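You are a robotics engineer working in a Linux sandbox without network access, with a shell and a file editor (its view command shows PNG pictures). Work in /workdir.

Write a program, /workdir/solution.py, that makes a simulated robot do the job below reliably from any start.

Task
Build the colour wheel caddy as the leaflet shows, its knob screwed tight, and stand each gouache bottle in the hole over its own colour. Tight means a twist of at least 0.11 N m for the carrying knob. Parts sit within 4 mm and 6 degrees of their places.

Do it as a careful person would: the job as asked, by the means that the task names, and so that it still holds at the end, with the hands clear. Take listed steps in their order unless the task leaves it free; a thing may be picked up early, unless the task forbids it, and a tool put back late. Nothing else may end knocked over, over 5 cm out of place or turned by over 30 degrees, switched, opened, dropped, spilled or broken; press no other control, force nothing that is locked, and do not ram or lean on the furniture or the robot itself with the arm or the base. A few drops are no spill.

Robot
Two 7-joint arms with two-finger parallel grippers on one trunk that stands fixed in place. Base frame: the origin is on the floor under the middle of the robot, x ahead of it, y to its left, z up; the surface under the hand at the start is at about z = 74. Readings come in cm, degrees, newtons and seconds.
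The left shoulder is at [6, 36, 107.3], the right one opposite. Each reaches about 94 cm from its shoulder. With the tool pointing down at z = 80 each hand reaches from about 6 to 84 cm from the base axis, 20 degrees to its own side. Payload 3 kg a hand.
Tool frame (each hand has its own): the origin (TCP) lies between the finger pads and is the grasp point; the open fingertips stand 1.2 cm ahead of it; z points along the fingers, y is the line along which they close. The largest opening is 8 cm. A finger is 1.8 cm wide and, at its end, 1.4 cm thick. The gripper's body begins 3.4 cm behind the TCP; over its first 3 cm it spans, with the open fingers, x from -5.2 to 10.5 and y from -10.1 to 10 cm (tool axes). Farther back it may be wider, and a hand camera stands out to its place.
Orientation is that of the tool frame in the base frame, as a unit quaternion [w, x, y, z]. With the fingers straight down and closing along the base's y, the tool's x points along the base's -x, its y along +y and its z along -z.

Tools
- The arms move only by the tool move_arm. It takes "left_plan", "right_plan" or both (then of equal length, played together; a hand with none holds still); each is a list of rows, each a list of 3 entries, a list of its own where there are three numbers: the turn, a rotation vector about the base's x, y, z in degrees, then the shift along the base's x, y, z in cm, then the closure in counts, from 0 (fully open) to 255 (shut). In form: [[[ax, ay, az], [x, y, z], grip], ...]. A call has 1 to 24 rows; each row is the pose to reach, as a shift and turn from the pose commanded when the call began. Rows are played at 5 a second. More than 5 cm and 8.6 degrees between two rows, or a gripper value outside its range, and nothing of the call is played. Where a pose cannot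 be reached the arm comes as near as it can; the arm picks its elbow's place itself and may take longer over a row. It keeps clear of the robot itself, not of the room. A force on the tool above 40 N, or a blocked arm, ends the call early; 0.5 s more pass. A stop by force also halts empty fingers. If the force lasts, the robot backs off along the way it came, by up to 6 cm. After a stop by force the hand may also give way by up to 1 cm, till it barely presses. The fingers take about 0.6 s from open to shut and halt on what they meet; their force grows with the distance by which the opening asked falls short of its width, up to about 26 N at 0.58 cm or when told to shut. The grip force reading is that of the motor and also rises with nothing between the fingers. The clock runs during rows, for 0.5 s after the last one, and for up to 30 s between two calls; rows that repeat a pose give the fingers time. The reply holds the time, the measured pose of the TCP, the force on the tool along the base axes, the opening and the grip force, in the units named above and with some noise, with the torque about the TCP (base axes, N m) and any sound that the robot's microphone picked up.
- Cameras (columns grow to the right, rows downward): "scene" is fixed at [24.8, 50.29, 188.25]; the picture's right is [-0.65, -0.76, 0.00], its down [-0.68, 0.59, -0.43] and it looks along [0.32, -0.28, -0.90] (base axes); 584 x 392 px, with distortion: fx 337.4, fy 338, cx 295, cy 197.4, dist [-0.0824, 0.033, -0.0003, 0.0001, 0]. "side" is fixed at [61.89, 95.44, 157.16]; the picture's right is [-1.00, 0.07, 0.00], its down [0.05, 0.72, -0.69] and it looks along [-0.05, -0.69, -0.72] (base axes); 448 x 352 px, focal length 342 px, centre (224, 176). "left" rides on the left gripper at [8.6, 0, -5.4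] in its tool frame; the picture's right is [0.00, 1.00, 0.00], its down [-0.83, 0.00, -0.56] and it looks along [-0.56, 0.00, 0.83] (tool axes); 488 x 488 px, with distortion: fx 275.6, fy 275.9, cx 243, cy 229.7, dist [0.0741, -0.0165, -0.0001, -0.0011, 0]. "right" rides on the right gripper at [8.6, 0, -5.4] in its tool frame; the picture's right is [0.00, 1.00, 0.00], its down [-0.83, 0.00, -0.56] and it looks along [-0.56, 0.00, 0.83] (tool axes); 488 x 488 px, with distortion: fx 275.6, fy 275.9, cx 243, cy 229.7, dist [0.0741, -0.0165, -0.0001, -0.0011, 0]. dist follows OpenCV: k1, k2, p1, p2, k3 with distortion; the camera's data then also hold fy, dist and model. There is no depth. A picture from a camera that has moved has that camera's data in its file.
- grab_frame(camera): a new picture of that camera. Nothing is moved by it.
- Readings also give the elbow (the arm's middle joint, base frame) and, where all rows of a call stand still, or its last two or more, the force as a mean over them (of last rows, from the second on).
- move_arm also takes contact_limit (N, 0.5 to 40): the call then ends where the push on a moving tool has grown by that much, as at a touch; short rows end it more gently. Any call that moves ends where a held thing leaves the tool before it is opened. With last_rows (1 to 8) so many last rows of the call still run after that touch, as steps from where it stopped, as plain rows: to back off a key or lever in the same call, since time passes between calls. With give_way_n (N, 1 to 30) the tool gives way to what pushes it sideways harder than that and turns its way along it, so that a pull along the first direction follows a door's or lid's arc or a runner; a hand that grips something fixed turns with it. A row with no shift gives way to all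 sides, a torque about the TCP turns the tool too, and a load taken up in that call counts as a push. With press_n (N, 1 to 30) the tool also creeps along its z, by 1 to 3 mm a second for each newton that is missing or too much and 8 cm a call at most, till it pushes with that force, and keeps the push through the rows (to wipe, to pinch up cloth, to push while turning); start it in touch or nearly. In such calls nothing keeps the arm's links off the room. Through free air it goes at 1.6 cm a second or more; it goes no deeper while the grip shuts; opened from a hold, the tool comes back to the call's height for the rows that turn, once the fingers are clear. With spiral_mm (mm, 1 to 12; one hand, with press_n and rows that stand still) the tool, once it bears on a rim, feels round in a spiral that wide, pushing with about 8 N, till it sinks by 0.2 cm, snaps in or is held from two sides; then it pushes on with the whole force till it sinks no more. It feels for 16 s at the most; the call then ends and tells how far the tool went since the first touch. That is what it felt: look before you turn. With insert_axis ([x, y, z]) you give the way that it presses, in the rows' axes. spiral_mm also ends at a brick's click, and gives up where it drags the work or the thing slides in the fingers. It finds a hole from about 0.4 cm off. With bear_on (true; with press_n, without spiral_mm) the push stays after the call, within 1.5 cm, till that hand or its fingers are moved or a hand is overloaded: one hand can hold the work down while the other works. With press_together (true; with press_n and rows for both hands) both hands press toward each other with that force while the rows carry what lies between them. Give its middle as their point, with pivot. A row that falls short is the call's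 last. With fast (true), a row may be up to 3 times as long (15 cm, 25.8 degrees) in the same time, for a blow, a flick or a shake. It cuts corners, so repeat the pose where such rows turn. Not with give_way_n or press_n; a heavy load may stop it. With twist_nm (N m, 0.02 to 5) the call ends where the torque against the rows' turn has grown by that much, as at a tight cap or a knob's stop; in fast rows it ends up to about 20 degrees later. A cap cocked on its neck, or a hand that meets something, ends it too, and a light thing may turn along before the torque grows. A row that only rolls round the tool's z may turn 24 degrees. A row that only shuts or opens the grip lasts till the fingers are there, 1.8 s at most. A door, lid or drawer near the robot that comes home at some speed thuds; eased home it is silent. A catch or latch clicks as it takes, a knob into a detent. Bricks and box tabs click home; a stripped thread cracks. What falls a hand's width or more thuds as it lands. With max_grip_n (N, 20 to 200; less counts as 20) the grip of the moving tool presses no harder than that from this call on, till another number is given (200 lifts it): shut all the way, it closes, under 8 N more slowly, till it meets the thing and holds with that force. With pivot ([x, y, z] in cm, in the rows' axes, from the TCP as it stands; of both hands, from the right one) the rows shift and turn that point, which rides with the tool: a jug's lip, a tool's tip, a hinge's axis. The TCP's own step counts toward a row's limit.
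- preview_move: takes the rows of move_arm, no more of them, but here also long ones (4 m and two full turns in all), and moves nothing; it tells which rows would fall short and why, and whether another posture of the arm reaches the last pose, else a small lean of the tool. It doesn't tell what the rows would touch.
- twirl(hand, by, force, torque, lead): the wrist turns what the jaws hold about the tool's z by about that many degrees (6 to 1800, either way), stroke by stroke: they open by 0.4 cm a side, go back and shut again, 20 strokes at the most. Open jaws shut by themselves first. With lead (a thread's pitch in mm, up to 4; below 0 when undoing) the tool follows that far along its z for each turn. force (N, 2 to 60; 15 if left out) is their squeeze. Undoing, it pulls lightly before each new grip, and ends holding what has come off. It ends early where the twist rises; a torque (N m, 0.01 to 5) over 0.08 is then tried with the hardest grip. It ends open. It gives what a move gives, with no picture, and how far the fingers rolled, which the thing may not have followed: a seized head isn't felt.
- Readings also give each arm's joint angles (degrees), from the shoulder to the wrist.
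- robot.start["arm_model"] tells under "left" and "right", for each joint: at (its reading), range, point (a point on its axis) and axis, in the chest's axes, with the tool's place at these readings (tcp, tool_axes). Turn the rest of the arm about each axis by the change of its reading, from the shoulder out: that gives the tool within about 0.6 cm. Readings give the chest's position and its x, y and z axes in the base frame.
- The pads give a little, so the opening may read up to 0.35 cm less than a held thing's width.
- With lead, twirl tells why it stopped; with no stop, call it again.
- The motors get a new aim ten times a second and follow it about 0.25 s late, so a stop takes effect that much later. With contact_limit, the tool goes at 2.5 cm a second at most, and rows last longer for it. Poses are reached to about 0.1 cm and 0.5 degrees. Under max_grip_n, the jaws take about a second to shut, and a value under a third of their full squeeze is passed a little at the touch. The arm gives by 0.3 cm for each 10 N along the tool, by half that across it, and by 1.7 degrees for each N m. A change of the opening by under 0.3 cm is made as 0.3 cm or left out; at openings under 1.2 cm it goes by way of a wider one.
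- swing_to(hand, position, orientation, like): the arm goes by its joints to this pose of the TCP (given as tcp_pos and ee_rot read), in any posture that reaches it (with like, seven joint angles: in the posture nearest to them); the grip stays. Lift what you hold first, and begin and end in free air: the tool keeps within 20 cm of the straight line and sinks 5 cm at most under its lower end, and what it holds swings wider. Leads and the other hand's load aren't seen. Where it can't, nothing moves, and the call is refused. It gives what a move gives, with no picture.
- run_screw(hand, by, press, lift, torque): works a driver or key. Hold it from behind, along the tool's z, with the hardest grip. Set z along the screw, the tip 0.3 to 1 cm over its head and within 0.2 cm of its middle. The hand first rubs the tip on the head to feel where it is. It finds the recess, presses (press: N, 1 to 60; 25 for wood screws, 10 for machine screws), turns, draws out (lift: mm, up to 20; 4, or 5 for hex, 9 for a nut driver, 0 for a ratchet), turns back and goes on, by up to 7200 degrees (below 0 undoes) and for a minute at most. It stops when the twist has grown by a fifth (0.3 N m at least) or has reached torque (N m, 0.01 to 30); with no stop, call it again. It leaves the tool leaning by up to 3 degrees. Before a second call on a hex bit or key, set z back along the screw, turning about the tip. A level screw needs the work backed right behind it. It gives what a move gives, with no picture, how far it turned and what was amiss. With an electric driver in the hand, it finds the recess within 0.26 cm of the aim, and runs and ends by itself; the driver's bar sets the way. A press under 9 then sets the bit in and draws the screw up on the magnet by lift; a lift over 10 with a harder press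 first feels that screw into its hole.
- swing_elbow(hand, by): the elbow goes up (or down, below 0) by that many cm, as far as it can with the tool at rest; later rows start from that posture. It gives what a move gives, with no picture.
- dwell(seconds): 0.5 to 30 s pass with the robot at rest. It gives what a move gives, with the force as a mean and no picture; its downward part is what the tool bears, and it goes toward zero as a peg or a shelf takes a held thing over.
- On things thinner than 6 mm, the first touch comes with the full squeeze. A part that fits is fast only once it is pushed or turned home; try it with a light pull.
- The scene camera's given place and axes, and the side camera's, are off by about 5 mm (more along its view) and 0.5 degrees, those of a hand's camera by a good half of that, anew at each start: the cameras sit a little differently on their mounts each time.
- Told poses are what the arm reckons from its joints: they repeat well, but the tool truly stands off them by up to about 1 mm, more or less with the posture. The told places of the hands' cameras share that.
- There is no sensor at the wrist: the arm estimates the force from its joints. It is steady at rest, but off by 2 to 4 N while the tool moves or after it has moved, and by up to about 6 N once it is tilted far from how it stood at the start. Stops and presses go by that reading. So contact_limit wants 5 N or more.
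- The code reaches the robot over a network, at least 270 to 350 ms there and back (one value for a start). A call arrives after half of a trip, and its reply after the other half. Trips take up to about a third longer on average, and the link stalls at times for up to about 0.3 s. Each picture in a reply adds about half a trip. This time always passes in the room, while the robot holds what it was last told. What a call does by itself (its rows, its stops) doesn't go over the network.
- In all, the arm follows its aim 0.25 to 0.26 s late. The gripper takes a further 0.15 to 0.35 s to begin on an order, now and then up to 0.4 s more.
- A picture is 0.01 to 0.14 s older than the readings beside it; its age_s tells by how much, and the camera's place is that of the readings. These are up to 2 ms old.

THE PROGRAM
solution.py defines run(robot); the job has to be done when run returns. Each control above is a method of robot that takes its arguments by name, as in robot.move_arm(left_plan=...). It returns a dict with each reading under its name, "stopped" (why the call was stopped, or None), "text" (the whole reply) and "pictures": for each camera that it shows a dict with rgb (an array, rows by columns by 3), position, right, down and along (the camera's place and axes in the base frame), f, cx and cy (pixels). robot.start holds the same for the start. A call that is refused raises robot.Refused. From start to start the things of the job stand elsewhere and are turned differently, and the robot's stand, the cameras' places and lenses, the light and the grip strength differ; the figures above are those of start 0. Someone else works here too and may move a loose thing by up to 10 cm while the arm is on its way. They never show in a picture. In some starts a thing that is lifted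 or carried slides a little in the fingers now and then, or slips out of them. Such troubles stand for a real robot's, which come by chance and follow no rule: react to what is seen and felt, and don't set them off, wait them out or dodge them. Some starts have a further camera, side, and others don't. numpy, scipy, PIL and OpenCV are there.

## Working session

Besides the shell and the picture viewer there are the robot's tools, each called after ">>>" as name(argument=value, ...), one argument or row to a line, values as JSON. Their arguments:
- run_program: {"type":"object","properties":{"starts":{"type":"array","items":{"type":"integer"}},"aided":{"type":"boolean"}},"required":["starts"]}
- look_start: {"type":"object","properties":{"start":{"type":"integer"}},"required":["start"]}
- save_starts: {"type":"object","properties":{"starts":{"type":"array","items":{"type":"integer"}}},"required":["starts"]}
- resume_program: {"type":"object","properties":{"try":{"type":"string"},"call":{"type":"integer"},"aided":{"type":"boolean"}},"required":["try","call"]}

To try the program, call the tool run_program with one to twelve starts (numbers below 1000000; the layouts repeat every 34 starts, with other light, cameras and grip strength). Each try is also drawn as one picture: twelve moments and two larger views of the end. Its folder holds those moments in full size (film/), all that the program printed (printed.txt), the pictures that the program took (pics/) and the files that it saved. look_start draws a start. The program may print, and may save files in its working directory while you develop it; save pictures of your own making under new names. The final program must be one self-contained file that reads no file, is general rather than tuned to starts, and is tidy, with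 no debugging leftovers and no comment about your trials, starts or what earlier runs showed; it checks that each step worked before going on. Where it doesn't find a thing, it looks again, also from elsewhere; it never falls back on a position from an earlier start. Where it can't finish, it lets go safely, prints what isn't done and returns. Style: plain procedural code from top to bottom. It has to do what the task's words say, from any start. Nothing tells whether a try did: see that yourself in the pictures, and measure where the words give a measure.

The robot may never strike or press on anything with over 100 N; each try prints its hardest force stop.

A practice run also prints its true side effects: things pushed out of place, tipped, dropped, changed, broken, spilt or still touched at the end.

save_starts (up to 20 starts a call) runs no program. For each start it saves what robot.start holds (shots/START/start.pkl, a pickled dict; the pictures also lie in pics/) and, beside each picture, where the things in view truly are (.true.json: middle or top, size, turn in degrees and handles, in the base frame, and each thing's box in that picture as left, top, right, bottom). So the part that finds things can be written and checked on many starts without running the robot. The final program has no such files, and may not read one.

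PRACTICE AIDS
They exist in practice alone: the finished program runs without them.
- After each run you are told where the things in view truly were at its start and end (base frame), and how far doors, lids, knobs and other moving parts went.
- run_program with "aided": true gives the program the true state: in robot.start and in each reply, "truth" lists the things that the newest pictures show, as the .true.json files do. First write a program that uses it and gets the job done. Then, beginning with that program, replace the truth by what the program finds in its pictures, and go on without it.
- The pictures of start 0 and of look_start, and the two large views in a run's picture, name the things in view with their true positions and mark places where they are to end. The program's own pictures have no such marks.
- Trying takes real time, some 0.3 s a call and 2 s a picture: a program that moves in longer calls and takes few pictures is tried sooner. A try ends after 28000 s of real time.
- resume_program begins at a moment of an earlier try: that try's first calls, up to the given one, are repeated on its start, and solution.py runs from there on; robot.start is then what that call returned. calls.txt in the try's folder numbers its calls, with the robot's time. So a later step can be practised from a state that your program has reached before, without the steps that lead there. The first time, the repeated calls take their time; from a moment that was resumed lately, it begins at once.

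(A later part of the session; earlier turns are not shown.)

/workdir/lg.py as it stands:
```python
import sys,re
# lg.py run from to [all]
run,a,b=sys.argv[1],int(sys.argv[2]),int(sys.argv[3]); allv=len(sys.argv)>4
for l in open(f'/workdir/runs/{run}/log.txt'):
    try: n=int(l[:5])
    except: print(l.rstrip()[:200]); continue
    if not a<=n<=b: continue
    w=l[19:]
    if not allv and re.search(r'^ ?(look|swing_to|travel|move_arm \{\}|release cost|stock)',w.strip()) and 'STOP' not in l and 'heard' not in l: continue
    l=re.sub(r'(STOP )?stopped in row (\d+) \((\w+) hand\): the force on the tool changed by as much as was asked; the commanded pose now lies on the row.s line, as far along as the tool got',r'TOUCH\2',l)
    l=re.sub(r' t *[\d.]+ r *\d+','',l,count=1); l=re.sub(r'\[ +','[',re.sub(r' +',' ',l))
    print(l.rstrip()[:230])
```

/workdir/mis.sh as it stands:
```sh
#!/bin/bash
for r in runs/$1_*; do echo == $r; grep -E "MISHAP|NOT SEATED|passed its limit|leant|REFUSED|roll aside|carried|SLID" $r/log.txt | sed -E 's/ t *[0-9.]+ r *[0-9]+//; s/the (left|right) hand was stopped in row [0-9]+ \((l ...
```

>>> run_program(
  starts=[204,205,206,207,208,209,210,211,212,213,214,215],
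)

```text
start 204: the program ran to its end; ended at 1513 s after 818 calls; force stops 0; side effects: none; picture: runs/038_start204/film.png
truly, at the start (base frame, cm): colour wheel base middle [62.1, 21.9, 79.4], turned 18.0 degrees; spacer pillar middle [35.8, 54.8, 76.8], turned 166.0 degrees; spacer pillar middle [41.1, 44.3, 76.8], turned -67.0 degrees; spacer pillar middle [32.6, 33.7, 76.8], turned 30.0 degrees; spacer pillar middle [44.1, 26.7, 74.8], turned 98.0 degrees; guide plate middle [66.3, 54.3, 75.7], turned -150.0 degrees; red gouache bottle middle [81.2, -5.7, 79.6], turned 145.0 degrees; orange gouache bottle middle [62.2, 5.6, 79.6], turned 154.0 degrees; yellow gouache bottle middle [65.2, -10.9, 79.6], turned 89.0 degrees; green gouache bottle middle [85.8, -18.5, 79.6], turned -27.0 degrees; teal gouache bottle middle [68.0, -28.1, 75.6], turned -175.0 degrees; blue gouache bottle middle [70.9, -0.8, 79.6], turned 101.0 degrees; purple gouache bottle middle [79.4, -11.9, 79.6], turned -36.0 degrees; pink gouache bottle middle [79.8, -26.4, 76.1], turned 15.0 degrees; carrying knob middle [59.3, -13.4, 76.2], turned 175.0 degrees; caddy project board middle [64.8, 18.9, 74.9], turned -84.0 degrees
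truly, at the end (base frame, cm): colour wheel base middle [62.2, 21.8, 79.4], turned 24.0 degrees; spacer pillar middle [59.0, 23.1, 78.8], turned -78.0 degrees; spacer pillar middle [63.4, 25.0, 78.8], turned -34.0 degrees; spacer pillar middle [65.3, 20.6, 78.8], turned 18.0 degrees; spacer pillar middle [60.9, 18.7, 78.8], turned -43.0 degrees; guide plate middle [62.1, 21.8, 81.9], turned -157.0 degrees; red gouache bottle middle [59.5, 28.1, 80.9], turned 53.0 degrees; orange gouache bottle middle [55.9, 24.3, 80.9], turned 118.0 degrees; yellow gouache bottle middle [56.0, 19.1, 80.9], turned 140.0 degrees; green gouache bottle middle [59.7, 15.5, 80.9], turned 42.0 degrees; teal gouache bottle middle [64.9, 15.6, 80.9], turned 89.0 degrees; blue gouache bottle middle [68.5, 19.3, 80.9], turned 110.0 degrees; purple gouache bottle middle [68.4, 24.5, 80.9], turned -142.0 degrees; pink gouache bottle middle [64.7, 28.1, 80.9], turned 154.0 degrees; carrying knob middle [62.2, 21.8, 86.2], turned 65.0 degrees
The caddy is built and filled.
built 14 calls 818 real 2757

start 205: the program ran to its end; ended at 1239 s after 652 calls; force stops 0; side effects: none; picture: runs/038_start205/film.png
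truly, at the start (base frame, cm): colour wheel base middle [72.5, 5.0, 79.3], turned 90.0 degrees; spacer pillar middle [67.5, 38.0, 77.3], turned -137.0 degrees; spacer pillar middle [52.1, 31.2, 76.7], turned -10.0 degrees; spacer pillar middle [55.7, 28.0, 76.7], turned -76.0 degrees; spacer pillar middle [53.2, -2.9, 76.7], turned -78.0 degrees; guide plate middle [82.5, 28.6, 75.6], turned 162.0 degrees; red gouache bottle middle [86.8, -35.3, 79.5], turned -137.0 degrees; orange gouache bottle middle [86.8, -1.8, 79.5], turned 78.0 degrees; yellow gouache bottle middle [68.8, -36.9, 79.5], turned 35.0 degrees; green gouache bottle middle [75.9, -29.8, 79.5], turned 58.0 degrees; teal gouache bottle middle [67.5, -28.4, 79.5], turned -121.0 degrees; blue gouache bottle middle [72.8, -13.3, 79.5], turned 80.0 degrees; purple gouache bottle middle [83.8, -23.1, 79.5], turned -110.0 degrees; pink gouache bottle middle [73.0, -22.7, 79.5], turned 104.0 degrees; carrying knob middle [49.6, -22.5, 75.5], turned 121.0 degrees; caddy project board middle [74.0, 1.2, 74.8], turned -96.0 degrees
truly, at the end (base frame, cm): colour wheel base middle [72.5, 5.0, 79.3], turned 93.0 degrees; spacer pillar middle [74.8, 7.5, 78.7], turned -69.0 degrees; spacer pillar middle [70.0, 7.2, 78.7], turned 163.0 degrees; spacer pillar middle [70.2, 2.4, 78.7], turned -174.0 degrees; spacer pillar middle [75.0, 2.7, 78.7], turned -15.0 degrees; guide plate middle [72.6, 4.9, 81.8], turned 93.0 degrees; red gouache bottle middle [65.7, 4.6, 80.8], turned -105.0 degrees; orange gouache bottle middle [67.9, -0.1, 80.8], turned 76.0 degrees; yellow gouache bottle middle [72.9, -1.8, 80.8], turned 66.0 degrees; green gouache bottle middle [77.5, 0.4, 80.8], turned 120.0 degrees; teal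 gouache bottle middle [79.3, 5.2, 80.8], turned -139.0 degrees; blue gouache bottle middle [77.1, 10.0, 80.8], turned 38.0 degrees; purple gouache bottle middle [72.2, 11.7, 80.8], turned -152.0 degrees; pink gouache bottle middle [67.5, 9.5, 80.8], turned 137.0 degrees; carrying knob middle [72.5, 5.0, 86.1], turned -155.0 degrees
The caddy is built and filled.
built 14 calls 652 real 2103

start 206: the program ran to its end; ended at 1651 s after 871 calls; force stops 0; side effects: none; picture: runs/038_start206/film.png
truly, at the start (base frame, cm): colour wheel base middle [64.7, 4.7, 79.1], turned 89.0 degrees; spacer pillar middle [49.2, 42.1, 77.2], turned -1.0 degrees; spacer pillar middle [46.7, 29.3, 76.7], turned 66.0 degrees; spacer pillar middle [47.1, 35.5, 76.7], turned -150.0 degrees; spacer pillar middle [46.7, 0.5, 76.7], turned -66.0 degrees; guide plate middle [68.3, 44.9, 75.7], turned -108.0 degrees; red gouache bottle middle [64.3, -12.8, 79.3], turned -65.0 degrees; orange gouache bottle middle [79.8, 1.9, 79.3], turned -33.0 degrees; yellow gouache bottle middle [89.1, -25.0, 75.6], turned -86.0 degrees; green gouache bottle middle [81.2, -12.1, 79.3], turned -81.0 degrees; teal gouache bottle middle [70.7, -28.6, 78.7], turned 22.0 degrees; blue gouache bottle middle [80.0, 9.5, 79.3], turned 170.0 degrees; purple gouache bottle middle [76.4, -14.8, 79.3], turned 167.0 degrees; pink gouache bottle middle [83.4, -28.1, 78.7], turned -87.0 degrees; carrying knob middle [57.0, -34.8, 75.6], turned -161.0 degrees; caddy project board middle [65.6, 11.7, 74.9], turned -86.0 degrees
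truly, at the end (base frame, cm): colour wheel base middle [65.2, 5.3, 79.1], turned 91.0 degrees; spacer pillar middle [67.5, 3.1, 78.5], turned -45.0 degrees; spacer pillar middle [67.4, 7.5, 78.5], turned 102.0 degrees; spacer pillar middle [63.0, 3.0, 78.5], turned 106.0 degrees; spacer pillar middle [62.9, 7.4, 78.5], turned -35.0 degrees; guide plate middle [65.2, 5.3, 81.4], turned -179.0 degrees; red gouache bottle middle [58.9, 5.2, 80.5], turned -53.0 degrees; orange gouache bottle middle [60.8, 0.7, 80.5], turned 13.0 degrees; yellow gouache bottle middle [65.3, -1.0, 80.5], turned 162.0 degrees; green gouache bottle middle [69.8, 0.9, 80.5], turned -50.0 degrees; teal gouache bottle middle [71.5, 5.4, 80.5], turned 108.0 degrees; blue gouache bottle middle [69.6, 9.8, 80.5], turned 7.0 degrees; purple gouache bottle middle [65.1, 11.6, 80.5], turned 113.0 degrees; pink gouache bottle middle [60.7, 9.6, 80.5], turned 34.0 degrees; carrying knob middle [65.2, 5.2, 85.4], turned 26.0 degrees
The caddy is built and filled.
built 14 calls 871 real 2587

start 207: the program ran to its end; ended at 1233 s after 632 calls; force stops 0; side effects: none; picture: runs/038_start207/film.png
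truly, at the start (base frame, cm): colour wheel base middle [69.0, 5.4, 80.0], turned -91.0 degrees; spacer pillar middle [57.9, 46.4, 77.3], turned 157.0 degrees; spacer pillar middle [54.9, 35.7, 77.9], turned 1.0 degrees; spacer pillar middle [63.0, 45.2, 77.9], turned -111.0 degrees; spacer pillar middle [49.4, 9.9, 77.3], turned -25.0 degrees; guide plate middle [75.0, 27.6, 76.2], turned 100.0 degrees; red gouache bottle middle [72.7, -33.0, 80.1], turned -31.0 degrees; orange gouache bottle middle [84.2, 3.9, 80.1], turned 119.0 degrees; yellow gouache bottle middle [73.6, -27.3, 80.1], turned -165.0 degrees; green gouache bottle middle [66.2, -33.2, 80.1], turned -105.0 degrees; teal gouache bottle middle [65.7, -27.3, 80.1], turned 116.0 degrees; blue gouache bottle middle [85.9, -7.6, 80.1], turned -162.0 degrees; purple gouache bottle middle [79.8, -27.9, 80.1], turned -167.0 degrees; pink gouache bottle middle [82.5, -34.3, 80.1], turned -63.0 degrees; carrying knob middle [53.0, -16.0, 76.6], turned 122.0 degrees; caddy project board middle [71.0, 5.3, 75.4], turned -91.0 degrees
truly, at the end (base frame, cm): colour wheel base middle [69.1, 5.4, 80.0], turned -91.0 degrees; spacer pillar middle [66.6, 3.0, 79.3], turned 177.0 degrees; spacer pillar middle [66.7, 7.8, 79.3], turned 136.0 degrees; spacer pillar middle [71.4, 2.9, 79.3], turned 162.0 degrees; spacer pillar middle [71.5, 7.8, 79.3], turned 83.0 degrees; guide plate middle [69.0, 5.3, 82.4], turned 89.0 degrees; red gouache bottle middle [75.9, 5.2, 81.4], turned -23.0 degrees; orange gouache bottle middle [73.9, 10.1, 81.4], turned 23.0 degrees; yellow gouache bottle middle [69.2, 12.2, 81.4], turned -74.0 degrees; green gouache bottle middle [64.3, 10.2, 81.4], turned 28.0 degrees; teal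 gouache bottle middle [62.2, 5.5, 81.4], turned 144.0 degrees; blue gouache bottle middle [64.2, 0.6, 81.4], turned -138.0 degrees; purple gouache bottle middle [68.9, -1.4, 81.4], turned -139.0 degrees; pink gouache bottle middle [73.8, 0.5, 81.4], turned 50.0 degrees; carrying knob middle [69.1, 5.4, 86.8], turned 138.0 degrees
The caddy is built and filled.
built 14 calls 632 real 2103

start 208: the program ran to its end; ended at 1623 s after 865 calls; force stops 0; side effects: none; picture: runs/038_start208/film.png
truly, at the start (base frame, cm): colour wheel base middle [71.2, -0.2, 79.1], turned -96.0 degrees; spacer pillar middle [61.3, 34.4, 77.2], turned 52.0 degrees; spacer pillar middle [53.0, 20.2, 76.7], turned -49.0 degrees; spacer pillar middle [57.4, 19.3, 76.7], turned -127.0 degrees; spacer pillar middle [56.1, 6.0, 76.7], turned 89.0 degrees; guide plate middle [78.0, 25.9, 75.6], turned 71.0 degrees; red gouache bottle middle [75.9, -44.4, 76.0], turned 11.0 degrees; orange gouache bottle middle [82.8, -16.0, 79.3], turned 41.0 degrees; yellow gouache bottle middle [76.6, -27.0, 79.3], turned -179.0 degrees; green gouache bottle middle [67.1, -34.9, 79.3], turned -46.0 degrees; teal gouache bottle middle [66.6, -17.7, 79.3], turned -96.0 degrees; blue gouache bottle middle [75.4, -18.2, 79.3], turned -105.0 degrees; purple gouache bottle middle [93.1, -32.1, 75.5], turned -95.0 degrees; pink gouache bottle middle [71.7, -26.0, 79.3], turned -108.0 degrees; carrying knob middle [58.2, -25.1, 76.1], turned 111.0 degrees; caddy project board middle [73.0, -0.4, 74.9], turned -96.0 degrees
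truly, at the end (base frame, cm): colour wheel base middle [69.3, -0.2, 79.1], turned -95.0 degrees; spacer pillar middle [71.3, -2.7, 78.5], turned -23.0 degrees; spacer pillar middle [67.3, 2.2, 78.5], turned -58.0 degrees; spacer pillar middle [71.8, 1.8, 78.5], turned 127.0 degrees; spacer pillar middle [66.9, -2.3, 78.5], turned -1.0 degrees; guide plate middle [69.3, -0.3, 81.4], turned -5.0 degrees; red gouache bottle middle [75.7, -0.9, 80.5], turned 103.0 degrees; orange gouache bottle middle [74.2, 3.9, 80.5], turned 156.0 degrees; yellow gouache bottle middle [69.8, 6.1, 80.5], turned -78.0 degrees; green gouache bottle middle [65.2, 4.6, 80.5], turned 113.0 degrees; teal gouache bottle middle [63.0, 0.3, 80.5], turned -81.0 degrees; blue gouache bottle middle [64.4, -4.4, 80.5], turned -51.0 degrees; purple gouache bottle middle [68.7, -6.7, 80.5], turned 93.0 degrees; pink gouache bottle middle [73.4, -5.2, 80.5], turned -56.0 degrees; carrying knob middle [69.3, -0.2, 85.5], turned -141.0 degrees
The caddy is built and filled.
built 14 calls 865 real 2645

start 209: the program ran to its end; ended at 2019 s after 1034 calls; force stops 0; side effects: none; picture: runs/038_start209/film.png
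truly, at the start (base frame, cm): colour wheel base middle [66.8, 13.9, 80.0], turned -87.0 degrees; spacer pillar middle [53.0, 54.3, 77.4], turned 47.0 degrees; spacer pillar middle [57.9, 49.5, 78.0], turned -154.0 degrees; spacer pillar middle [51.7, 41.6, 78.0], turned 50.0 degrees; spacer pillar middle [39.8, 21.1, 77.4], turned -44.0 degrees; guide plate middle [73.1, 45.1, 76.3], turned -151.0 degrees; red gouache bottle middle [85.9, -15.8, 80.2], turned 128.0 degrees; orange gouache bottle middle [77.0, -5.9, 80.2], turned -171.0 degrees; yellow gouache bottle middle [79.8, -22.1, 80.2], turned -140.0 degrees; green gouache bottle middle [67.3, -23.9, 80.2], turned -101.0 degrees; teal gouache bottle middle [70.8, -8.8, 80.2], turned -157.0 degrees; blue gouache bottle middle [85.1, 8.7, 80.2], turned -88.0 degrees; purple gouache bottle middle [78.3, -14.2, 80.2], turned -120.0 degrees; pink gouache bottle middle [93.1, -31.5, 76.2], turned -174.0 degrees; carrying knob middle [65.4, -18.5, 76.8], turned -37.0 degrees; caddy project board middle [68.8, 14.0, 75.5], turned -87.0 degrees
truly, at the end (base frame, cm): colour wheel base middle [66.7, 14.0, 80.0], turned -86.0 degrees; spacer pillar middle [64.2, 16.2, 79.4], turned 27.0 degrees; spacer pillar middle [68.9, 16.5, 79.4], turned -142.0 degrees; spacer pillar middle [69.2, 11.8, 79.4], turned -7.0 degrees; spacer pillar middle [64.5, 11.5, 79.4], turned -73.0 degrees; guide plate middle [66.7, 14.0, 82.4], turned -176.0 degrees; red gouache bottle middle [73.4, 14.4, 81.5], turned 142.0 degrees; orange gouache bottle middle [71.1, 19.0, 81.5], turned 87.0 degrees; yellow gouache bottle middle [66.2, 20.7, 81.5], turned -152.0 degrees; green gouache bottle middle [61.6, 18.5, 81.5], turned 61.0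 degrees; teal gouache bottle middle [59.9, 13.6, 81.5], turned -139.0 degrees; blue gouache bottle middle [62.3, 9.0, 81.5], turned -5.0 degrees; purple gouache bottle middle [67.1, 7.3, 81.5], turned -86.0 degrees; pink gouache bottle middle [71.8, 9.6, 81.5], turned -83.0 degrees; carrying knob middle [66.7, 14.0, 86.8], turned 6.0 degrees
The caddy is built and filled.
built 14 calls 1034 real 3410

start 210: the program ran to its end; ended at 1771 s after 897 calls; force stops 0; side effects: none; picture: runs/038_start210/film.png
truly, at the start (base frame, cm): colour wheel base middle [64.6, -1.7, 79.8], turned -87.0 degrees; spacer pillar middle [33.0, 36.7, 77.2], turned 19.0 degrees; spacer pillar middle [43.0, 21.5, 77.2], turned -143.0 degrees; spacer pillar middle [46.9, 24.0, 77.2], turned 30.0 degrees; spacer pillar middle [48.3, 3.5, 77.2], turned 82.0 degrees; guide plate middle [65.3, 27.9, 76.1], turned -177.0 degrees; red gouache bottle middle [91.5, -36.1, 76.0], turned -85.0 degrees; orange gouache bottle middle [79.4, -16.9, 80.0], turned -42.0 degrees; yellow gouache bottle middle [62.4, -19.4, 80.0], turned 173.0 degrees; green gouache bottle middle [72.1, -31.2, 80.0], turned 104.0 degrees; teal gouache bottle middle [73.0, -25.6, 80.0], turned 62.0 degrees; blue gouache bottle middle [81.3, -1.5, 80.0], turned -158.0 degrees; purple gouache bottle middle [66.3, -26.1, 80.0], turned 86.0 degrees; pink gouache bottle middle [65.8, -31.3, 80.0], turned 60.0 degrees; carrying knob middle [59.3, -26.4, 76.7], turned 50.0 degrees; caddy project board middle [66.1, 1.5, 75.4], turned -87.0 degrees
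truly, at the end (base frame, cm): colour wheel base middle [65.1, -1.6, 79.8], turned -86.0 degrees; spacer pillar middle [62.9, -4.2, 79.2], turned -85.0 degrees; spacer pillar middle [67.4, 0.8, 79.2], turned -50.0 degrees; spacer pillar middle [67.7, -3.9, 79.2], turned -53.0 degrees; spacer pillar middle [62.6, 0.6, 79.2], turned -78.0 degrees; guide plate middle [65.1, -1.7, 82.3], turned -177.0 degrees; red gouache bottle middle [71.9, -1.3, 81.3], turned 11.0 degrees; orange gouache bottle middle [69.6, 3.3, 81.3], turned 126.0 degrees; yellow gouache bottle middle [64.8, 5.1, 81.3], turned -169.0 degrees; green gouache bottle middle [60.1, 2.8, 81.3], turned 167.0 degrees; teal gouache bottle middle [58.4, -2.1, 81.3], turned 111.0 degrees; blue gouache bottle middle [60.6, -6.6, 81.3], turned -175.0 degrees; purple gouache bottle middle [65.6, -8.4, 81.3], turned 21.0 degrees; pink gouache bottle middle [70.1, -6.1, 81.3], turned -150.0 degrees; carrying knob middle [65.1, -1.7, 86.6], turned -124.0 degrees
The caddy is built and filled.
built 14 calls 897 real 2905

start 211: the program ran to its end; ended at 1676 s after 873 calls; force stops 0; side effects: none; picture: runs/038_start211/film.png
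truly, at the start (base frame, cm): colour wheel base middle [64.3, 10.0, 79.2], turned -85.0 degrees; spacer pillar middle [40.2, 43.8, 76.7], turned -158.0 degrees; spacer pillar middle [58.9, 23.0, 77.3], turned -179.0 degrees; spacer pillar middle [57.3, 46.9, 77.3], turned -55.0 degrees; spacer pillar middle [42.4, 16.0, 76.7], turned 7.0 degrees; guide plate middle [66.7, 36.3, 75.6], turned -85.0 degrees; red gouache bottle middle [66.4, -24.8, 79.4], turned 128.0 degrees; orange gouache bottle middle [81.8, 7.6, 79.4], turned 77.0 degrees; yellow gouache bottle middle [68.8, -17.3, 79.4], turned 72.0 degrees; green gouache bottle middle [93.0, -23.2, 75.5], turned -82.0 degrees; teal gouache bottle middle [63.2, -8.8, 79.4], turned -85.0 degrees; blue gouache bottle middle [80.5, 2.0, 79.4], turned 174.0 degrees; purple gouache bottle middle [75.3, -34.2, 76.9], turned -161.0 degrees; pink gouache bottle middle [74.4, -12.7, 79.4], turned 69.0 degrees; carrying knob middle [51.6, -11.0, 75.9], turned -143.0 degrees; caddy project board middle [66.3, 10.2, 74.8], turned -85.0 degrees
truly, at the end (base frame, cm): colour wheel base middle [64.5, 9.9, 79.2], turned -85.0 degrees; spacer pillar middle [67.1, 7.8, 78.6], turned 123.0 degrees; spacer pillar middle [66.7, 12.4, 78.6], turned -124.0 degrees; spacer pillar middle [62.0, 12.0, 78.6], turned 73.0 degrees; spacer pillar middle [62.4, 7.4, 78.6], turned -28.0 degrees; guide plate middle [64.6, 9.9, 81.7], turned -84.0 degrees; red gouache bottle middle [71.2, 10.6, 80.7], turned 27.0 degrees; orange gouache bottle middle [68.8, 15.0, 80.7], turned -28.0 degrees; yellow gouache bottle middle [63.9, 16.5, 80.7], turned 45.0 degrees; green gouache bottle middle [59.4, 14.1, 80.7], turned 156.0 degrees; teal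 gouache bottle middle [57.9, 9.3, 80.7], turned -65.0 degrees; blue gouache bottle middle [60.3, 4.8, 80.7], turned -119.0 degrees; purple gouache bottle middle [65.2, 3.3, 80.7], turned 65.0 degrees; pink gouache bottle middle [69.7, 5.6, 80.7], turned 149.0 degrees; carrying knob middle [64.5, 9.9, 85.9], turned -155.0 degrees
The caddy is built and filled.
built 14 calls 873 real 2637

start 212: the program ran to its end; ended at 1564 s after 806 calls; force stops 0; side effects: none; picture: runs/038_start212/film.png
truly, at the start (base frame, cm): colour wheel base middle [75.0, 2.0, 78.8], turned 84.0 degrees; spacer pillar middle [58.7, 48.1, 76.3], turned -147.0 degrees; spacer pillar middle [62.0, 27.7, 76.9], turned 108.0 degrees; spacer pillar middle [69.6, 38.0, 76.9], turned -34.0 degrees; spacer pillar middle [54.5, 13.1, 76.3], turned 88.0 degrees; guide plate middle [85.3, 33.5, 75.3], turned 177.0 degrees; red gouache bottle middle [80.9, -23.1, 79.0], turned -10.0 degrees; orange gouache bottle middle [91.1, 5.4, 79.0], turned -135.0 degrees; yellow gouache bottle middle [86.3, -29.5, 79.0], turned -49.0 degrees; green gouache bottle middle [92.0, -42.3, 75.2], turned 1.0 degrees; teal gouache bottle middle [80.5, -29.3, 79.0], turned -140.0 degrees; blue gouache bottle middle [74.4, -16.8, 79.0], turned -7.0 degrees; purple gouache bottle middle [68.9, -18.1, 79.0], turned 167.0 degrees; pink gouache bottle middle [69.3, -30.5, 79.0], turned -10.0 degrees; carrying knob middle [59.9, -17.8, 75.8], turned -30.0 degrees; painted t-shirt middle [75.9, -50.4, 76.9], its own corners (two of the hem, then the upper outer ends) [[76.1, -42.5, 73.8], [76.3, -49.7, 73.8], [65.6, -54.4, 73.8], [84.0, -45.7, 73.8]], the middle of its top edge [72.9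, -58.5, 74.2], 20% lying open
truly, at the end (base frame, cm): colour wheel base middle [75.1, 2.0, 78.8], turned 77.0 degrees; spacer pillar middle [72.4, 0.3, 78.2], turned 85.0 degrees; spacer pillar middle [77.8, 3.7, 78.2], turned 160.0 degrees; spacer pillar middle [76.8, -0.8, 78.2], turned -137.0 degrees; spacer pillar middle [73.4, 4.7, 78.2], turned 114.0 degrees; guide plate middle [75.1, 1.9, 81.1], turned 76.0 degrees; red gouache bottle middle [68.9, 3.4, 80.2], turned 5.0 degrees; orange gouache bottle middle [69.6, -1.4, 80.2], turned -23.0 degrees; yellow gouache bottle middle [73.6, -4.2, 80.2], turned 27.0 degrees; green gouache bottle middle [78.4, -3.5, 80.2], turned 52.0 degrees; teal gouache bottle middle [81.3, 0.5, 80.2], turned 131.0 degrees; blue gouache bottle middle [80.6, 5.3, 80.2], turned -45.0 degrees; purple gouache bottle middle [76.6, 8.2, 80.2], turned 138.0 degrees; pink gouache bottle middle [71.7, 7.5, 80.2], turned 111.0 degrees; carrying knob middle [75.1, 2.0, 85.3], turned 119.0 degrees
The caddy is built and filled.
built 14 calls 806 real 2614

start 213: the program ran to its end; ended at 1624 s after 833 calls; force stops 0; side effects: none; picture: runs/038_start213/film.png
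truly, at the start (base frame, cm): colour wheel base middle [68.5, 6.3, 79.8], turned -118.0 degrees; spacer pillar middle [58.2, 46.8, 77.3], turned -1.0 degrees; spacer pillar middle [68.7, 46.2, 75.3], turned 174.0 degrees; spacer pillar middle [65.3, 31.0, 77.9], turned -121.0 degrees; spacer pillar middle [48.0, -4.4, 77.3], turned 64.0 degrees; guide plate middle [76.3, 29.3, 76.2], turned -97.0 degrees; red gouache bottle middle [62.7, -30.9, 80.0], turned 104.0 degrees; orange gouache bottle middle [85.4, -3.9, 80.0], turned 29.0 degrees; yellow gouache bottle middle [69.7, -30.1, 80.0], turned -30.0 degrees; green gouache bottle middle [89.8, -32.7, 76.1], turned -96.0 degrees; teal gouache bottle middle [63.4, -13.2, 80.0], turned -97.0 degrees; blue gouache bottle middle [81.8, -18.9, 80.0], turned -24.0 degrees; purple gouache bottle middle [64.1, -22.9, 80.0], turned 78.0 degrees; pink gouache bottle middle [71.2, -20.3, 80.0], turned 36.0 degrees; carrying knob middle [57.6, -15.5, 76.7], turned -83.0 degrees; caddy project board middle [70.4, 4.4, 75.5], turned -97.0 degrees
truly, at the end (base frame, cm): colour wheel base middle [68.3, 6.4, 79.8], turned -117.0 degrees; spacer pillar middle [69.3, 3.3, 79.2], turned -107.0 degrees; spacer pillar middle [71.4, 7.4, 79.2], turned 174.0 degrees; spacer pillar middle [67.3, 9.5, 79.2], turned -132.0 degrees; spacer pillar middle [65.2, 5.4, 79.2], turned 121.0 degrees; guide plate middle [68.3, 6.3, 82.2], turned -116.0 degrees; red gouache bottle middle [74.2, 3.4, 81.2], turned -163.0 degrees; orange gouache bottle middle [74.6, 8.4, 81.2], turned -109.0 degrees; yellow gouache bottle middle [71.3, 12.3, 81.2], turned 51.0 degrees; green gouache bottle middle [66.2, 12.6, 81.2], turned -33.0 degrees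; teal gouache bottle middle [62.5, 9.3, 81.2], turned -139.0 degrees; blue gouache bottle middle [62.1, 4.3, 81.2], turned -7.0 degrees; purple gouache bottle middle [65.4, 0.6, 81.2], turned 81.0 degrees; pink gouache bottle middle [70.4, 0.1, 81.2], turned 114.0 degrees; carrying knob middle [68.3, 6.4, 86.3], turned -40.0 degrees
The caddy is built and filled.
built 14 calls 833 real 2646

start 214: the program ran to its end; ended at 1598 s after 856 calls; force stops 0; side effects: none; picture: runs/038_start214/film.png
truly, at the start (base frame, cm): colour wheel base middle [76.6, 11.7, 78.4], turned -99.0 degrees; spacer pillar middle [53.3, 53.3, 75.9], turned 142.0 degrees; spacer pillar middle [39.9, 30.7, 75.9], turned 128.0 degrees; spacer pillar middle [62.6, 26.9, 76.5], turned 146.0 degrees; guide plate middle [72.3, 48.1, 74.9], turned 83.0 degrees; red gouache bottle middle [88.2, -35.3, 74.8], turned 12.0 degrees; orange gouache bottle middle [85.4, -6.8, 78.6], turned 74.0 degrees; yellow gouache bottle middle [83.6, -12.4, 78.6], turned -28.0 degrees; green gouache bottle middle [83.8, -21.2, 78.6], turned -41.0 degrees; teal gouache bottle middle [66.2, -7.8, 78.6], turned -91.0 degrees; blue gouache bottle middle [76.5, -3.5, 78.6], turned -150.0 degrees; purple gouache bottle middle [67.6, -26.1, 78.6], turned -64.0 degrees; pink gouache bottle middle [73.0, -14.8, 78.6], turned 9.0 degrees; carrying knob middle [48.3, -17.3, 74.8], turned 16.0 degrees; caddy project board middle [71.2, 10.2, 74.1], turned -91.0 degrees; painted t-shirt middle [75.8, -43.7, 76.5], its own corners (two of the hem, then the upper outer ends) [[75.4, -35.8, 73.4], [76.2, -43.0, 73.4], [65.9, -48.4, 73.4], [83.5, -38.3, 73.4]], the middle of its top edge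 [73.4, -52.0, 73.8], 20% lying open
truly, at the end (base frame, cm): colour wheel base middle [74.5, 12.5, 78.4], turned -95.0 degrees; spacer pillar middle [76.9, 14.6, 77.8], turned -163.0 degrees; spacer pillar middle [72.0, 10.4, 77.8], turned -2.0 degrees; spacer pillar middle [72.4, 15.0, 77.8], turned -57.0 degrees; spacer pillar middle [76.6, 10.0, 77.8], turned 59.0 degrees; guide plate middle [74.5, 12.5, 80.8], turned -5.0 degrees; red gouache bottle middle [80.9, 11.9, 79.8], turned 79.0 degrees; orange gouache bottle middle [79.4, 16.7, 79.8], turned 40.0 degrees; yellow gouache bottle middle [75.0, 18.9, 79.8], turned -38.0 degrees; green gouache bottle middle [70.3, 17.4, 79.8], turned -51.0 degrees; teal gouache bottle middle [68.0, 13.0, 79.8], turned -80.0 degrees; blue gouache bottle middle [69.6, 8.2, 79.8], turned -94.0 degrees; purple gouache bottle middle [74.0, 6.0, 79.8], turned -140.0 degrees; pink gouache bottle middle [78.6, 7.5, 79.8], turned 155.0 degrees; carrying knob middle [74.5, 12.5, 84.9], turned 44.0 degrees
The caddy is built and filled.
built 14 calls 856 real 2583

start 215: the program ran to its end; ended at 1407 s after 752 calls; force stops 0; side effects: none; picture: runs/038_start215/film.png
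truly, at the start (base frame, cm): colour wheel base middle [64.3, 1.8, 79.4], turned -180.0 degrees; spacer pillar middle [40.5, 38.0, 76.8], turned 36.0 degrees; spacer pillar middle [47.3, 17.2, 76.8], turned 137.0 degrees; spacer pillar middle [55.9, 40.9, 74.8], turned 10.0 degrees; spacer pillar middle [44.7, 1.7, 76.8], turned 4.0 degrees; guide plate middle [70.3, 32.1, 75.7], turned 176.0 degrees; red gouache bottle middle [71.7, -47.4, 76.3], turned -9.0 degrees; orange gouache bottle middle [78.3, 9.1, 79.6], turned 69.0 degrees; yellow gouache bottle middle [63.5, -28.4, 79.6], turned -86.0 degrees; green gouache bottle middle [76.9, -40.6, 79.6], turned -95.0 degrees; teal gouache bottle middle [71.7, -35.7, 79.6], turned -127.0 degrees; blue gouache bottle middle [76.8, -22.3, 79.6], turned 124.0 degrees; purple gouache bottle middle [85.6, -32.6, 79.6], turned -149.0 degrees; pink gouache bottle middle [76.0, -27.7, 79.6], turned -8.0 degrees; carrying knob middle [47.9, -21.4, 75.6], turned 93.0 degrees; painted t-shirt middle [75.7, -55.1, 76.9], its own corners (two of the hem, then the upper outer ends) [[74.9, -47.2, 74.2], [75.8, -54.5, 74.1], [66.4, -60.6, 74.1], [83.1, -48.9, 74.1]], the middle of its top edge [74.2, -63.5, 74.5], 20% lying open
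truly, at the end (base frame, cm): colour wheel base middle [64.4, 1.8, 79.4], turned -180.0 degrees; spacer pillar middle [62.0, 4.2, 78.8], turned 162.0 degrees; spacer pillar middle [66.8, -0.5, 78.8], turned 103.0 degrees; spacer pillar middle [62.0, -0.6, 78.8], turned -29.0 degrees; spacer pillar middle [66.8, 4.2, 78.8], turned 89.0 degrees; guide plate middle [64.3, 1.8, 81.9], turned 90.0 degrees; red gouache bottle middle [64.4, -5.0, 80.9], turned 173.0 degrees; orange gouache bottle middle [69.1, -3.0, 80.9], turned 99.0 degrees; yellow gouache bottle middle [71.1, 1.8, 80.9], turned 35.0 degrees; green gouache bottle middle [69.2, 6.6, 80.9], turned -34.0 degrees; teal gouache bottle middle [64.3, 8.6, 80.9], turned -52.0 degrees; blue gouache bottle middle [59.5, 6.6, 80.9], turned -116.0 degrees; purple gouache bottle middle [57.5, 1.8, 80.9], turned -139.0 degrees; pink gouache bottle middle [59.5, -3.0, 80.9], turned -8.0 degrees; carrying knob middle [64.4, 1.8, 86.2], turned -150.0 degrees
The caddy is built and filled.
built 14 calls 752 real 2393
```

```bash
cd /workdir && ./mis.sh 038 150; ls runs/038_start209 | grep -v "^[cd]_" ; du -sh runs/038*|tail -3
```

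```text
== runs/038_start204
== runs/038_start205
== runs/038_start206
 539 hold bottle SLID 0.14 [-0.08 -0.06  0.07] turn [ 0.01 -0.48  0.03] score 0.73/0.67 gain 0.35/-0.26 
 594 hold bottle SLID 2.11 [-1.15  0.1   1.72] turn [-1.07  0.04 -0.61] score 0.63/0.70 gain 0.36/-0.47 
 658 MISHAP the bottle has slipped out of the fingers
 686 MISHAP the bottle has slipped out of the fingers
 745 hold bottle SLID 0.19 [ 0.06 -0.01  0.17] turn [ 0.31 -0.2  -0.06] score 0.61/0.57 gain 0.28/-0.19 
 785 MISHAP the bottle has slipped out of the fingers
== runs/038_start207
== runs/038_start208
  86 carried [-1.99 -0.02 -0.  ] [-1.94  0.    0.01]
 107 MISHAP the pillar has slipped out of the fingers
 139 hold pillar SLID 0.17 [0.01 0.02 0.16] turn [-0.06  0.13  0.02] score 0.69/0.67 gain 0.38/-0.28 
 422 MISHAP a bottle nearby may have moved
 670 hold bottle SLID 2.07 [ 0.26 -0.01  2.04] turn [ 0.27 -0.44 -0.05] score 0.72/0.68 gain 0.54/-0.30 
 682 MISHAP the bottle has slipped out of the fingers
== runs/038_start209
 394 hold knob SLID 0.28 [0.05 0.02 0.26] turn [ 0.14 -0.46  0.  ] score 0.63/0.60 gain 0.30/-0.20 
 436 MISHAP the knob does not go in
 472 MISHAP the knob is not where it was
 916 PLAN roll aside bottle pink [ 93.14 -31.48  76.17] {'cost': (-11.380198043037264), 'hand': 'right', 'P': ([ 94.96, -29.69,  77.87]), 'shift': ([-
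 946 MISHAP the bottle has slipped out of the fingers
== runs/038_start210
 290 hold knob SLID 0.22 [ 0.02  0.01 -0.16] turn [ 0.   -0.95 -0.14] score 0.81/0.80 gain 0.38/-0.30 
 398 hold knob SLID 0.17 [ 0.06  0.02 -0.02] turn [0.27 1.9  0.  ] score 0.68/0.67 gain 0.14/-0.26 
 440 MISHAP the knob does not go in
 689 hold bottle SLID 0.39 [-0.11  0.01  0.18] turn [ 0.04 -1.97 -0.1 ] score 0.55/0.63 gain 0.17/-0.28 
== runs/038_start211
 132 hold pillar SLID 0.07 [-0.    0.01  0.06] turn [-0.07 -0.31 -0.04] score 0.85/0.65 gain 0.44/-0.32 
 527 MISHAP the held thing left the tool
 528 MISHAP the bottle has slipped out of the fingers
 566 MISHAP the bottle has slipped out of the fingers
 719 MISHAP the held thing left the tool
 720 MISHAP the bottle has slipped out of the fingers
== runs/038_start212
  84 carried [-4.01  2.01  0.  ] [-3.96  2.04  0.  ]
 522 PLAN roll aside bottle green [ 92.03 -42.37  75.17] {'cost': (-7.983915630920382), 'hand': 'right', 'P': ([ 93.2 , -40.83,  77.87]), 'shift': ([-
 789 carried [ 2.8 -1.9  0. ] [ 2.89 -1.89  0.05]
== runs/038_start213
  92 MISHAP the pillar is not where it was
== runs/038_start214
  88 carried [-2.07  0.87  0.  ] [-2.13  0.88 -0.01]
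 477 hold bottle SLID 2.03 [ 0.5  -0.02  1.97] turn [ 0.03  0.04 -0.01] score 0.66/0.59 gain 0.43/-0.26 
 479 MISHAP the bottle has slipped out of the fingers
 669 MISHAP the bottle has slipped out of the fingers
 731 REFUSED [ 28.  38.   0.  79. -42.  79. -63.] [ 28.  48.   0.  68.  45.  40. 108.] [27.5, 37.7, 0.2, 78.9, -42.0, 78.4, -62.9]
 733 REFUSED [28. 43.  0. 73.  2. 59. 22.] [ 28.  48.   0.  68.  45.  40. 108.] [27.0, 43.0, 1.1, 73.1, 0.8, 59.5, 22.6]
 807 hold bottle SLID 0.45 [0.05 0.   0.14] turn [-0.01  3.38 -0.03] score 0.81/0.78 gain 0.42/-0.55 
== runs/038_start215
 308 hold knob SLID 1.92 [-0.07  0.01  1.9 ] turn [ 0.51 -0.3   0.  ] score 0.69/0.66 gain 0.60/-0.43 
calls.txt
film
film.png
log.txt
pics
printed.txt
solution.py
233M	runs/038_start213
282M	runs/038_start214
209M	runs/038_start215
```

View /workdir/runs/038_start209/film.png

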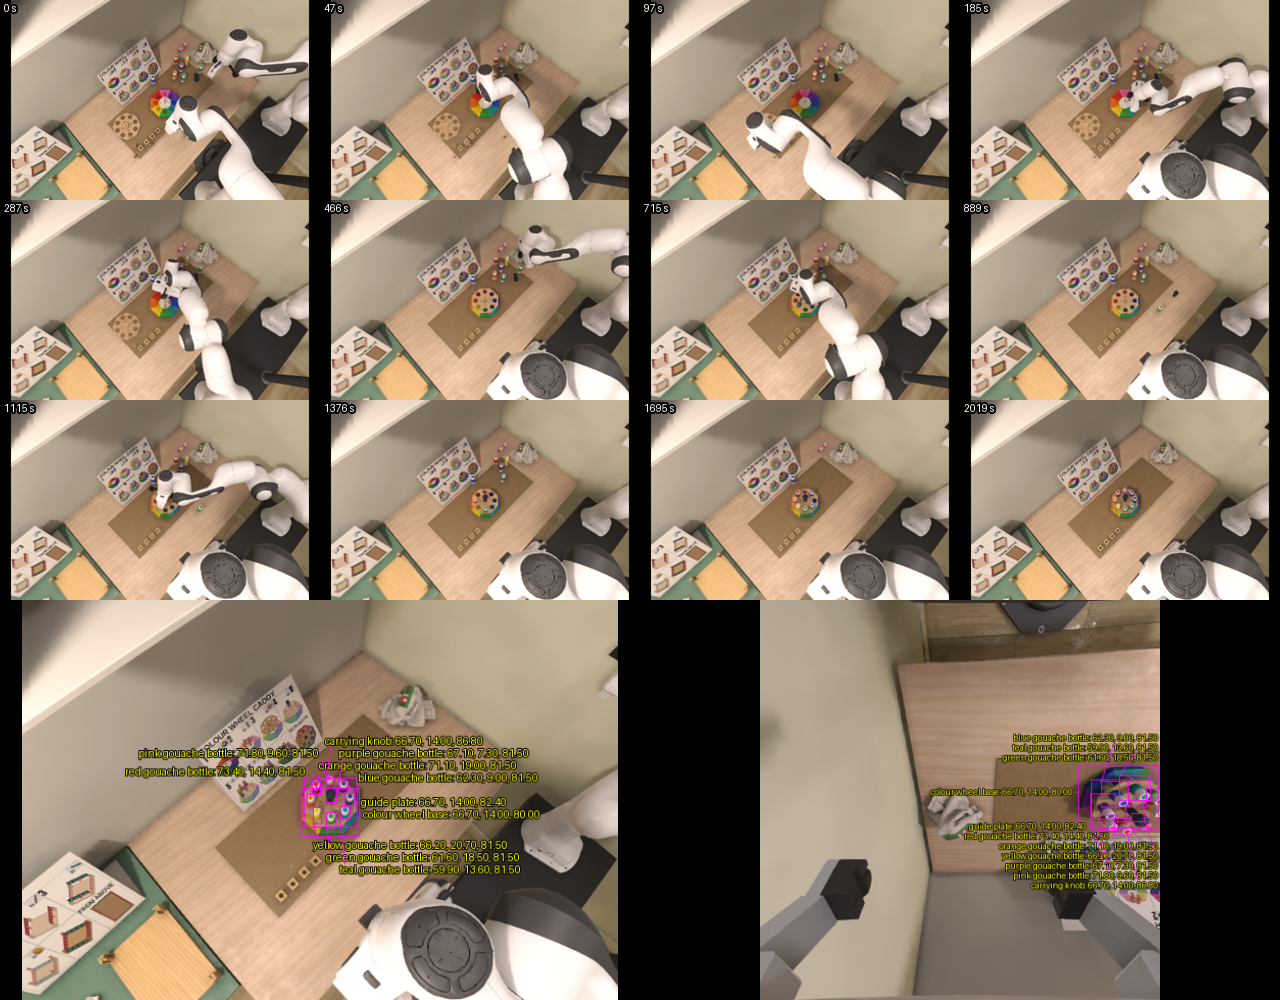

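```bash
cd /workdir && python3 lg.py 038_start209 372 480 | cut -c1-200 | grep -v "move_arm" | head -70
```

```text
 372 feel [0.08 0.02 0. ] at [0.06 0.12 1.05] tool [-0.09 0.1 ] [0.8, -1.0, 1.4]
 376 feel [0. -0.08 0. ] at [-0.04 -0.05 1.13] tool [0.03 -0.06] [0.9, -0.6, 0.7]
 379 feel [0.06 -0.04 0. ] at [0.08 -0.1 1.46] tool [0.12 0.03] [0.3, -1.1, 0.3]
 383 feel [-0.1 0.04 0. ] at [-0.04 -0.01 1.14] tool [-0.01 -0.04] [0.6, -1.1, 1.3]
 386 feel [0.06 0.04 0. ] at [0.05 -0.01 1.47] tool [0.03 0.04] [-0.1, 0.3, -0.4]
 390 feel [-0.14 -0.02 0. ] at [-0.17 -0.07 1.46] tool [-0. -0.18] [0.0, -0.6, 0.9]
 394 hold knob same -0.24
 394 hold knob SLID 0.28 [0.05 0.02 0.26] turn [0.14 -0.46 0. ] score 0.63/0.60 gain 0.30/-0.20
 394 plate [-0.09 0.17 -0.02] 0.78 score 0.94 222
 394 base [-0.07 0.13 -0.02] 0.67 score 0.84 63
 397 hold knob same 0.88
 397 plate [-0.03 0.03 0.02] 0.10 score 0.95 203
 397 base [0. -0.01 0.01] 0.07 score 0.87 64
 402 feel [0. 0. 0.] at [0.06 0. 0.9 ] tool [0.02 0.06] [0.1, -0.6, 0.3]
 406 feel [-0.08 0. 0. ] at [-0.03 0.06 0.88] tool [-0.07 -0. ] [0.8, 1.5, 2.7]
 410 feel [-0.04 -0.08 0. ] at [-0.11 -0.08 0.89] tool [0.03 -0.13] [-1.8, 0.9, 1.4]
 414 feel [0.02 -0.12 0. ] at [-0.06 -0.09 0.89] tool [0.06 -0.09] [0.3, 0.6, 1.4]
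 418 feel [0.1 -0.12 0. ] at [0.04 -0.08 0.9 ] tool [0.09 0.01] [0.1, -0.2, -0.6]
 422 feel [0.08 0.14 0. ] at [-0.02 0.09 0.89] tool [-0.09 0.02] [0.0, -1.1, -0.5]
 425 feel [-0.16 0.04 0. ] at [-0.16 0.04 1.19] tool [-0.1 -0.13] [-0.4, -1.3, -0.4]
 429 feel [0.14 0.08 0. ] at [0.14 0.05 1.25] tool [0.01 0.15] [0.3, 0.4, 0.6]
 433 feel [0.18 -0.08 0. ] at [0.19 -0.08 1.23] tool [0.14 0.15] [-0.1, 0.8, -0.1]
 436 MISHAP the knob does not go in at call 436
 436 CHECKPOINT ['plate']
 440 hold knob same 0.37
 440 hold knob 0.10 [0.05 -0.01 0.03] turn [-0. -0.62 -0. ] score 0.66/0.63 gain 0.17/-0.12
 442 hold knob same 0.37
 442 hold knob 0.09 [0.05 -0.01 0.03] turn [0.01 -0.57 -0. ] score 0.66/0.63 gain 0.16/-0.13
 445 touch down [-0.01 0. -0.13]
 449 follow knob None [46.14 -17.85 78.04] moved [-0.02 0.04 -0.01] tilt 0.0 score 0.61
 467 plate [-0.18 -0.03 -0.01] -0.14 score 0.90 710
 467 base [-0.19 -0. -0.01] -0.69 score 0.88 217
 467 seated? plate [0.01 -0.03 0. ] tilt 0.1 score 0.91 697
 467 follow bottle purple [78.4 -14.26 80.21] moved [-0.03 -0.14 0.13] tilt 0.0 score 0.77
 467 follow bottle blue [85.22 8.68 80.21] moved [0.08 -0.03 -0.01] tilt 0.0 score 0.78
 467 follow bottle green [46.1 0.04 79.65] moved [0.07 -0.02 -0.1 ] tilt 0.0 score 0.83
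 467 follow knob None [46.11 -17.98 77.99] moved [-0.03 -0.12 -0.06] tilt 0.0 score 0.77
 467 seated? knob [1.3 0.35 -0.23] tilt 20.6 score 0.26 185
 467 CHECKPOINT ['plate']
 467 PLAN knob None [46.11 -17.98 77.99] tilt 0 right ((5.2, 0, 0, 1.8), (75)) cost 0.7 knob [66.57 14.01 83.54] 0.0
 470 follow knob None [46.05 -18.07 78.19] moved [-0.06 -0.09 0.2 ] tilt 0.0 score 0.73
 470 follow bottle green [46.1 0.25 79.54] moved [-0. 0.21 -0.1 ] tilt 0.0 score 0.84
 472 MISHAP the knob is not where it was at call 472
 472 CHECKPOINT ['plate']
```

```bash
cd /workdir && python3 lg.py 038_start210 378 445 | cut -c1-200 | grep -v "move_arm" | head -50; cat lg.py
```

```text
 378 feel [0.08 0.04 0. ] at [0.09 -0.07 1.16] tool [0.08 0.07] [1.5, 0.2, 1.1]
 382 feel [-0.06 0.08 0. ] at [-0.1 0.19 0.85] tool [-0.21 -0.06] [-0.1, 2.2, 0.8]
 386 feel [0.02 0.1 0. ] at [-0.05 0.12 0.86] tool [-0.13 -0.02] [1.1, 0.5, 3.1]
 390 feel [-0.08 -0.02 0. ] at [-0.08 0.09 0.88] tool [-0.11 -0.06] [2.3, 4.4, 1.8]
 394 feel [0.1 0.02 0. ] at [-0.09 -0.06 0.88] tool [0.03 -0.1 ] [-0.6, -2.2, 3.8]
 398 hold knob same 0.23
 398 hold knob SLID 0.17 [0.06 0.02 -0.02] turn [0.27 1.9 0. ] score 0.68/0.67 gain 0.14/-0.26
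 398 plate [0.1 0.12 0.02] 0.38 score 0.92 222
 398 base [0.15 0.13 0.02] 0.65 score 0.91 60
 401 hold knob same 0.80
 401 plate [-0.04 0. -0.02] -0.26 score 0.93 206
 401 base [0.01 0.01 -0.03] -0.01 score 0.94 51
 405 feel [0. 0. 0.] at [-0.03 0. 1.37] tool [-0.01 -0.03] [2.4, 0.8, 2.1]
 409 feel [0.08 0. 0. ] at [0.03 -0.02 1.35] tool [0.02 0.02] [-0.2, 0.5, 1.7]
 413 feel [0.02 0.12 0. ] at [-0.01 0.04 1.35] tool [-0.04 -0. ] [0.5, 0.8, 3.0]
 417 feel [-0.06 -0.12 0. ] at [-0.06 -0.13 1.37] tool [0.11 -0.09] [0.1, 3.9, 1.3]
 421 feel [0.12 0.08 0. ] at [0.12 0.09 1.37] tool [-0.06 0.13] [1.0, -0.3, 1.6]
 425 feel [0.08 -0.1 0. ] at [0.12 -0.04 1.36] tool [0.06 0.1 ] [0.7, 0.9, 1.4]
 429 feel [-0.14 -0.02 0. ] at [-0.08 0. 1.37] tool [-0.02 -0.08] [-0.4, 1.2, 1.7]
 433 feel [-0.06 0.14 0. ] at [-0.12 0.11 1.38] tool [-0.14 -0.1 ] [-0.9, 1.8, 3.1]
 437 feel [0.06 -0.16 0. ] at [0.02 -0.13 1.36] tool [0.13 -0.01] [0.0, 1.0, 2.4]
 440 MISHAP the knob does not go in at call 440
 440 CHECKPOINT ['plate']
 444 hold knob same 0.72
import sys,re
# lg.py run from to [all]
run,a,b=sys.argv[1],int(sys.argv[2]),int(sys.argv[3]); allv=len(sys.argv)>4
for l in open(f'/workdir/runs/{run}/log.txt'):
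    try: n=int(l[:5])
    except: print(l.rstrip()[:200]); continue
    if not a<=n<=b: continue
    w=l[19:]
    if not allv and re.search(r'^ ?(look|swing_to|travel|move_arm \{\}|release cost|stock)',w.strip()) and 'STOP' not in l and 'heard' not in l: continue
    l=re.sub(r'(STOP )?stopped in row (\d+) \((\w+) hand\): the force on the tool changed by as much as was asked; the commanded pose now lies on the row.s line, as far along as the tool got',r'TOUCH\2',l)
    l=re.sub(r' t *[\d.]+ r *\d+','',l,count=1); l=re.sub(r'\[ +','[',re.sub(r' +',' ',l))
    print(l.rstrip()[:230])
```

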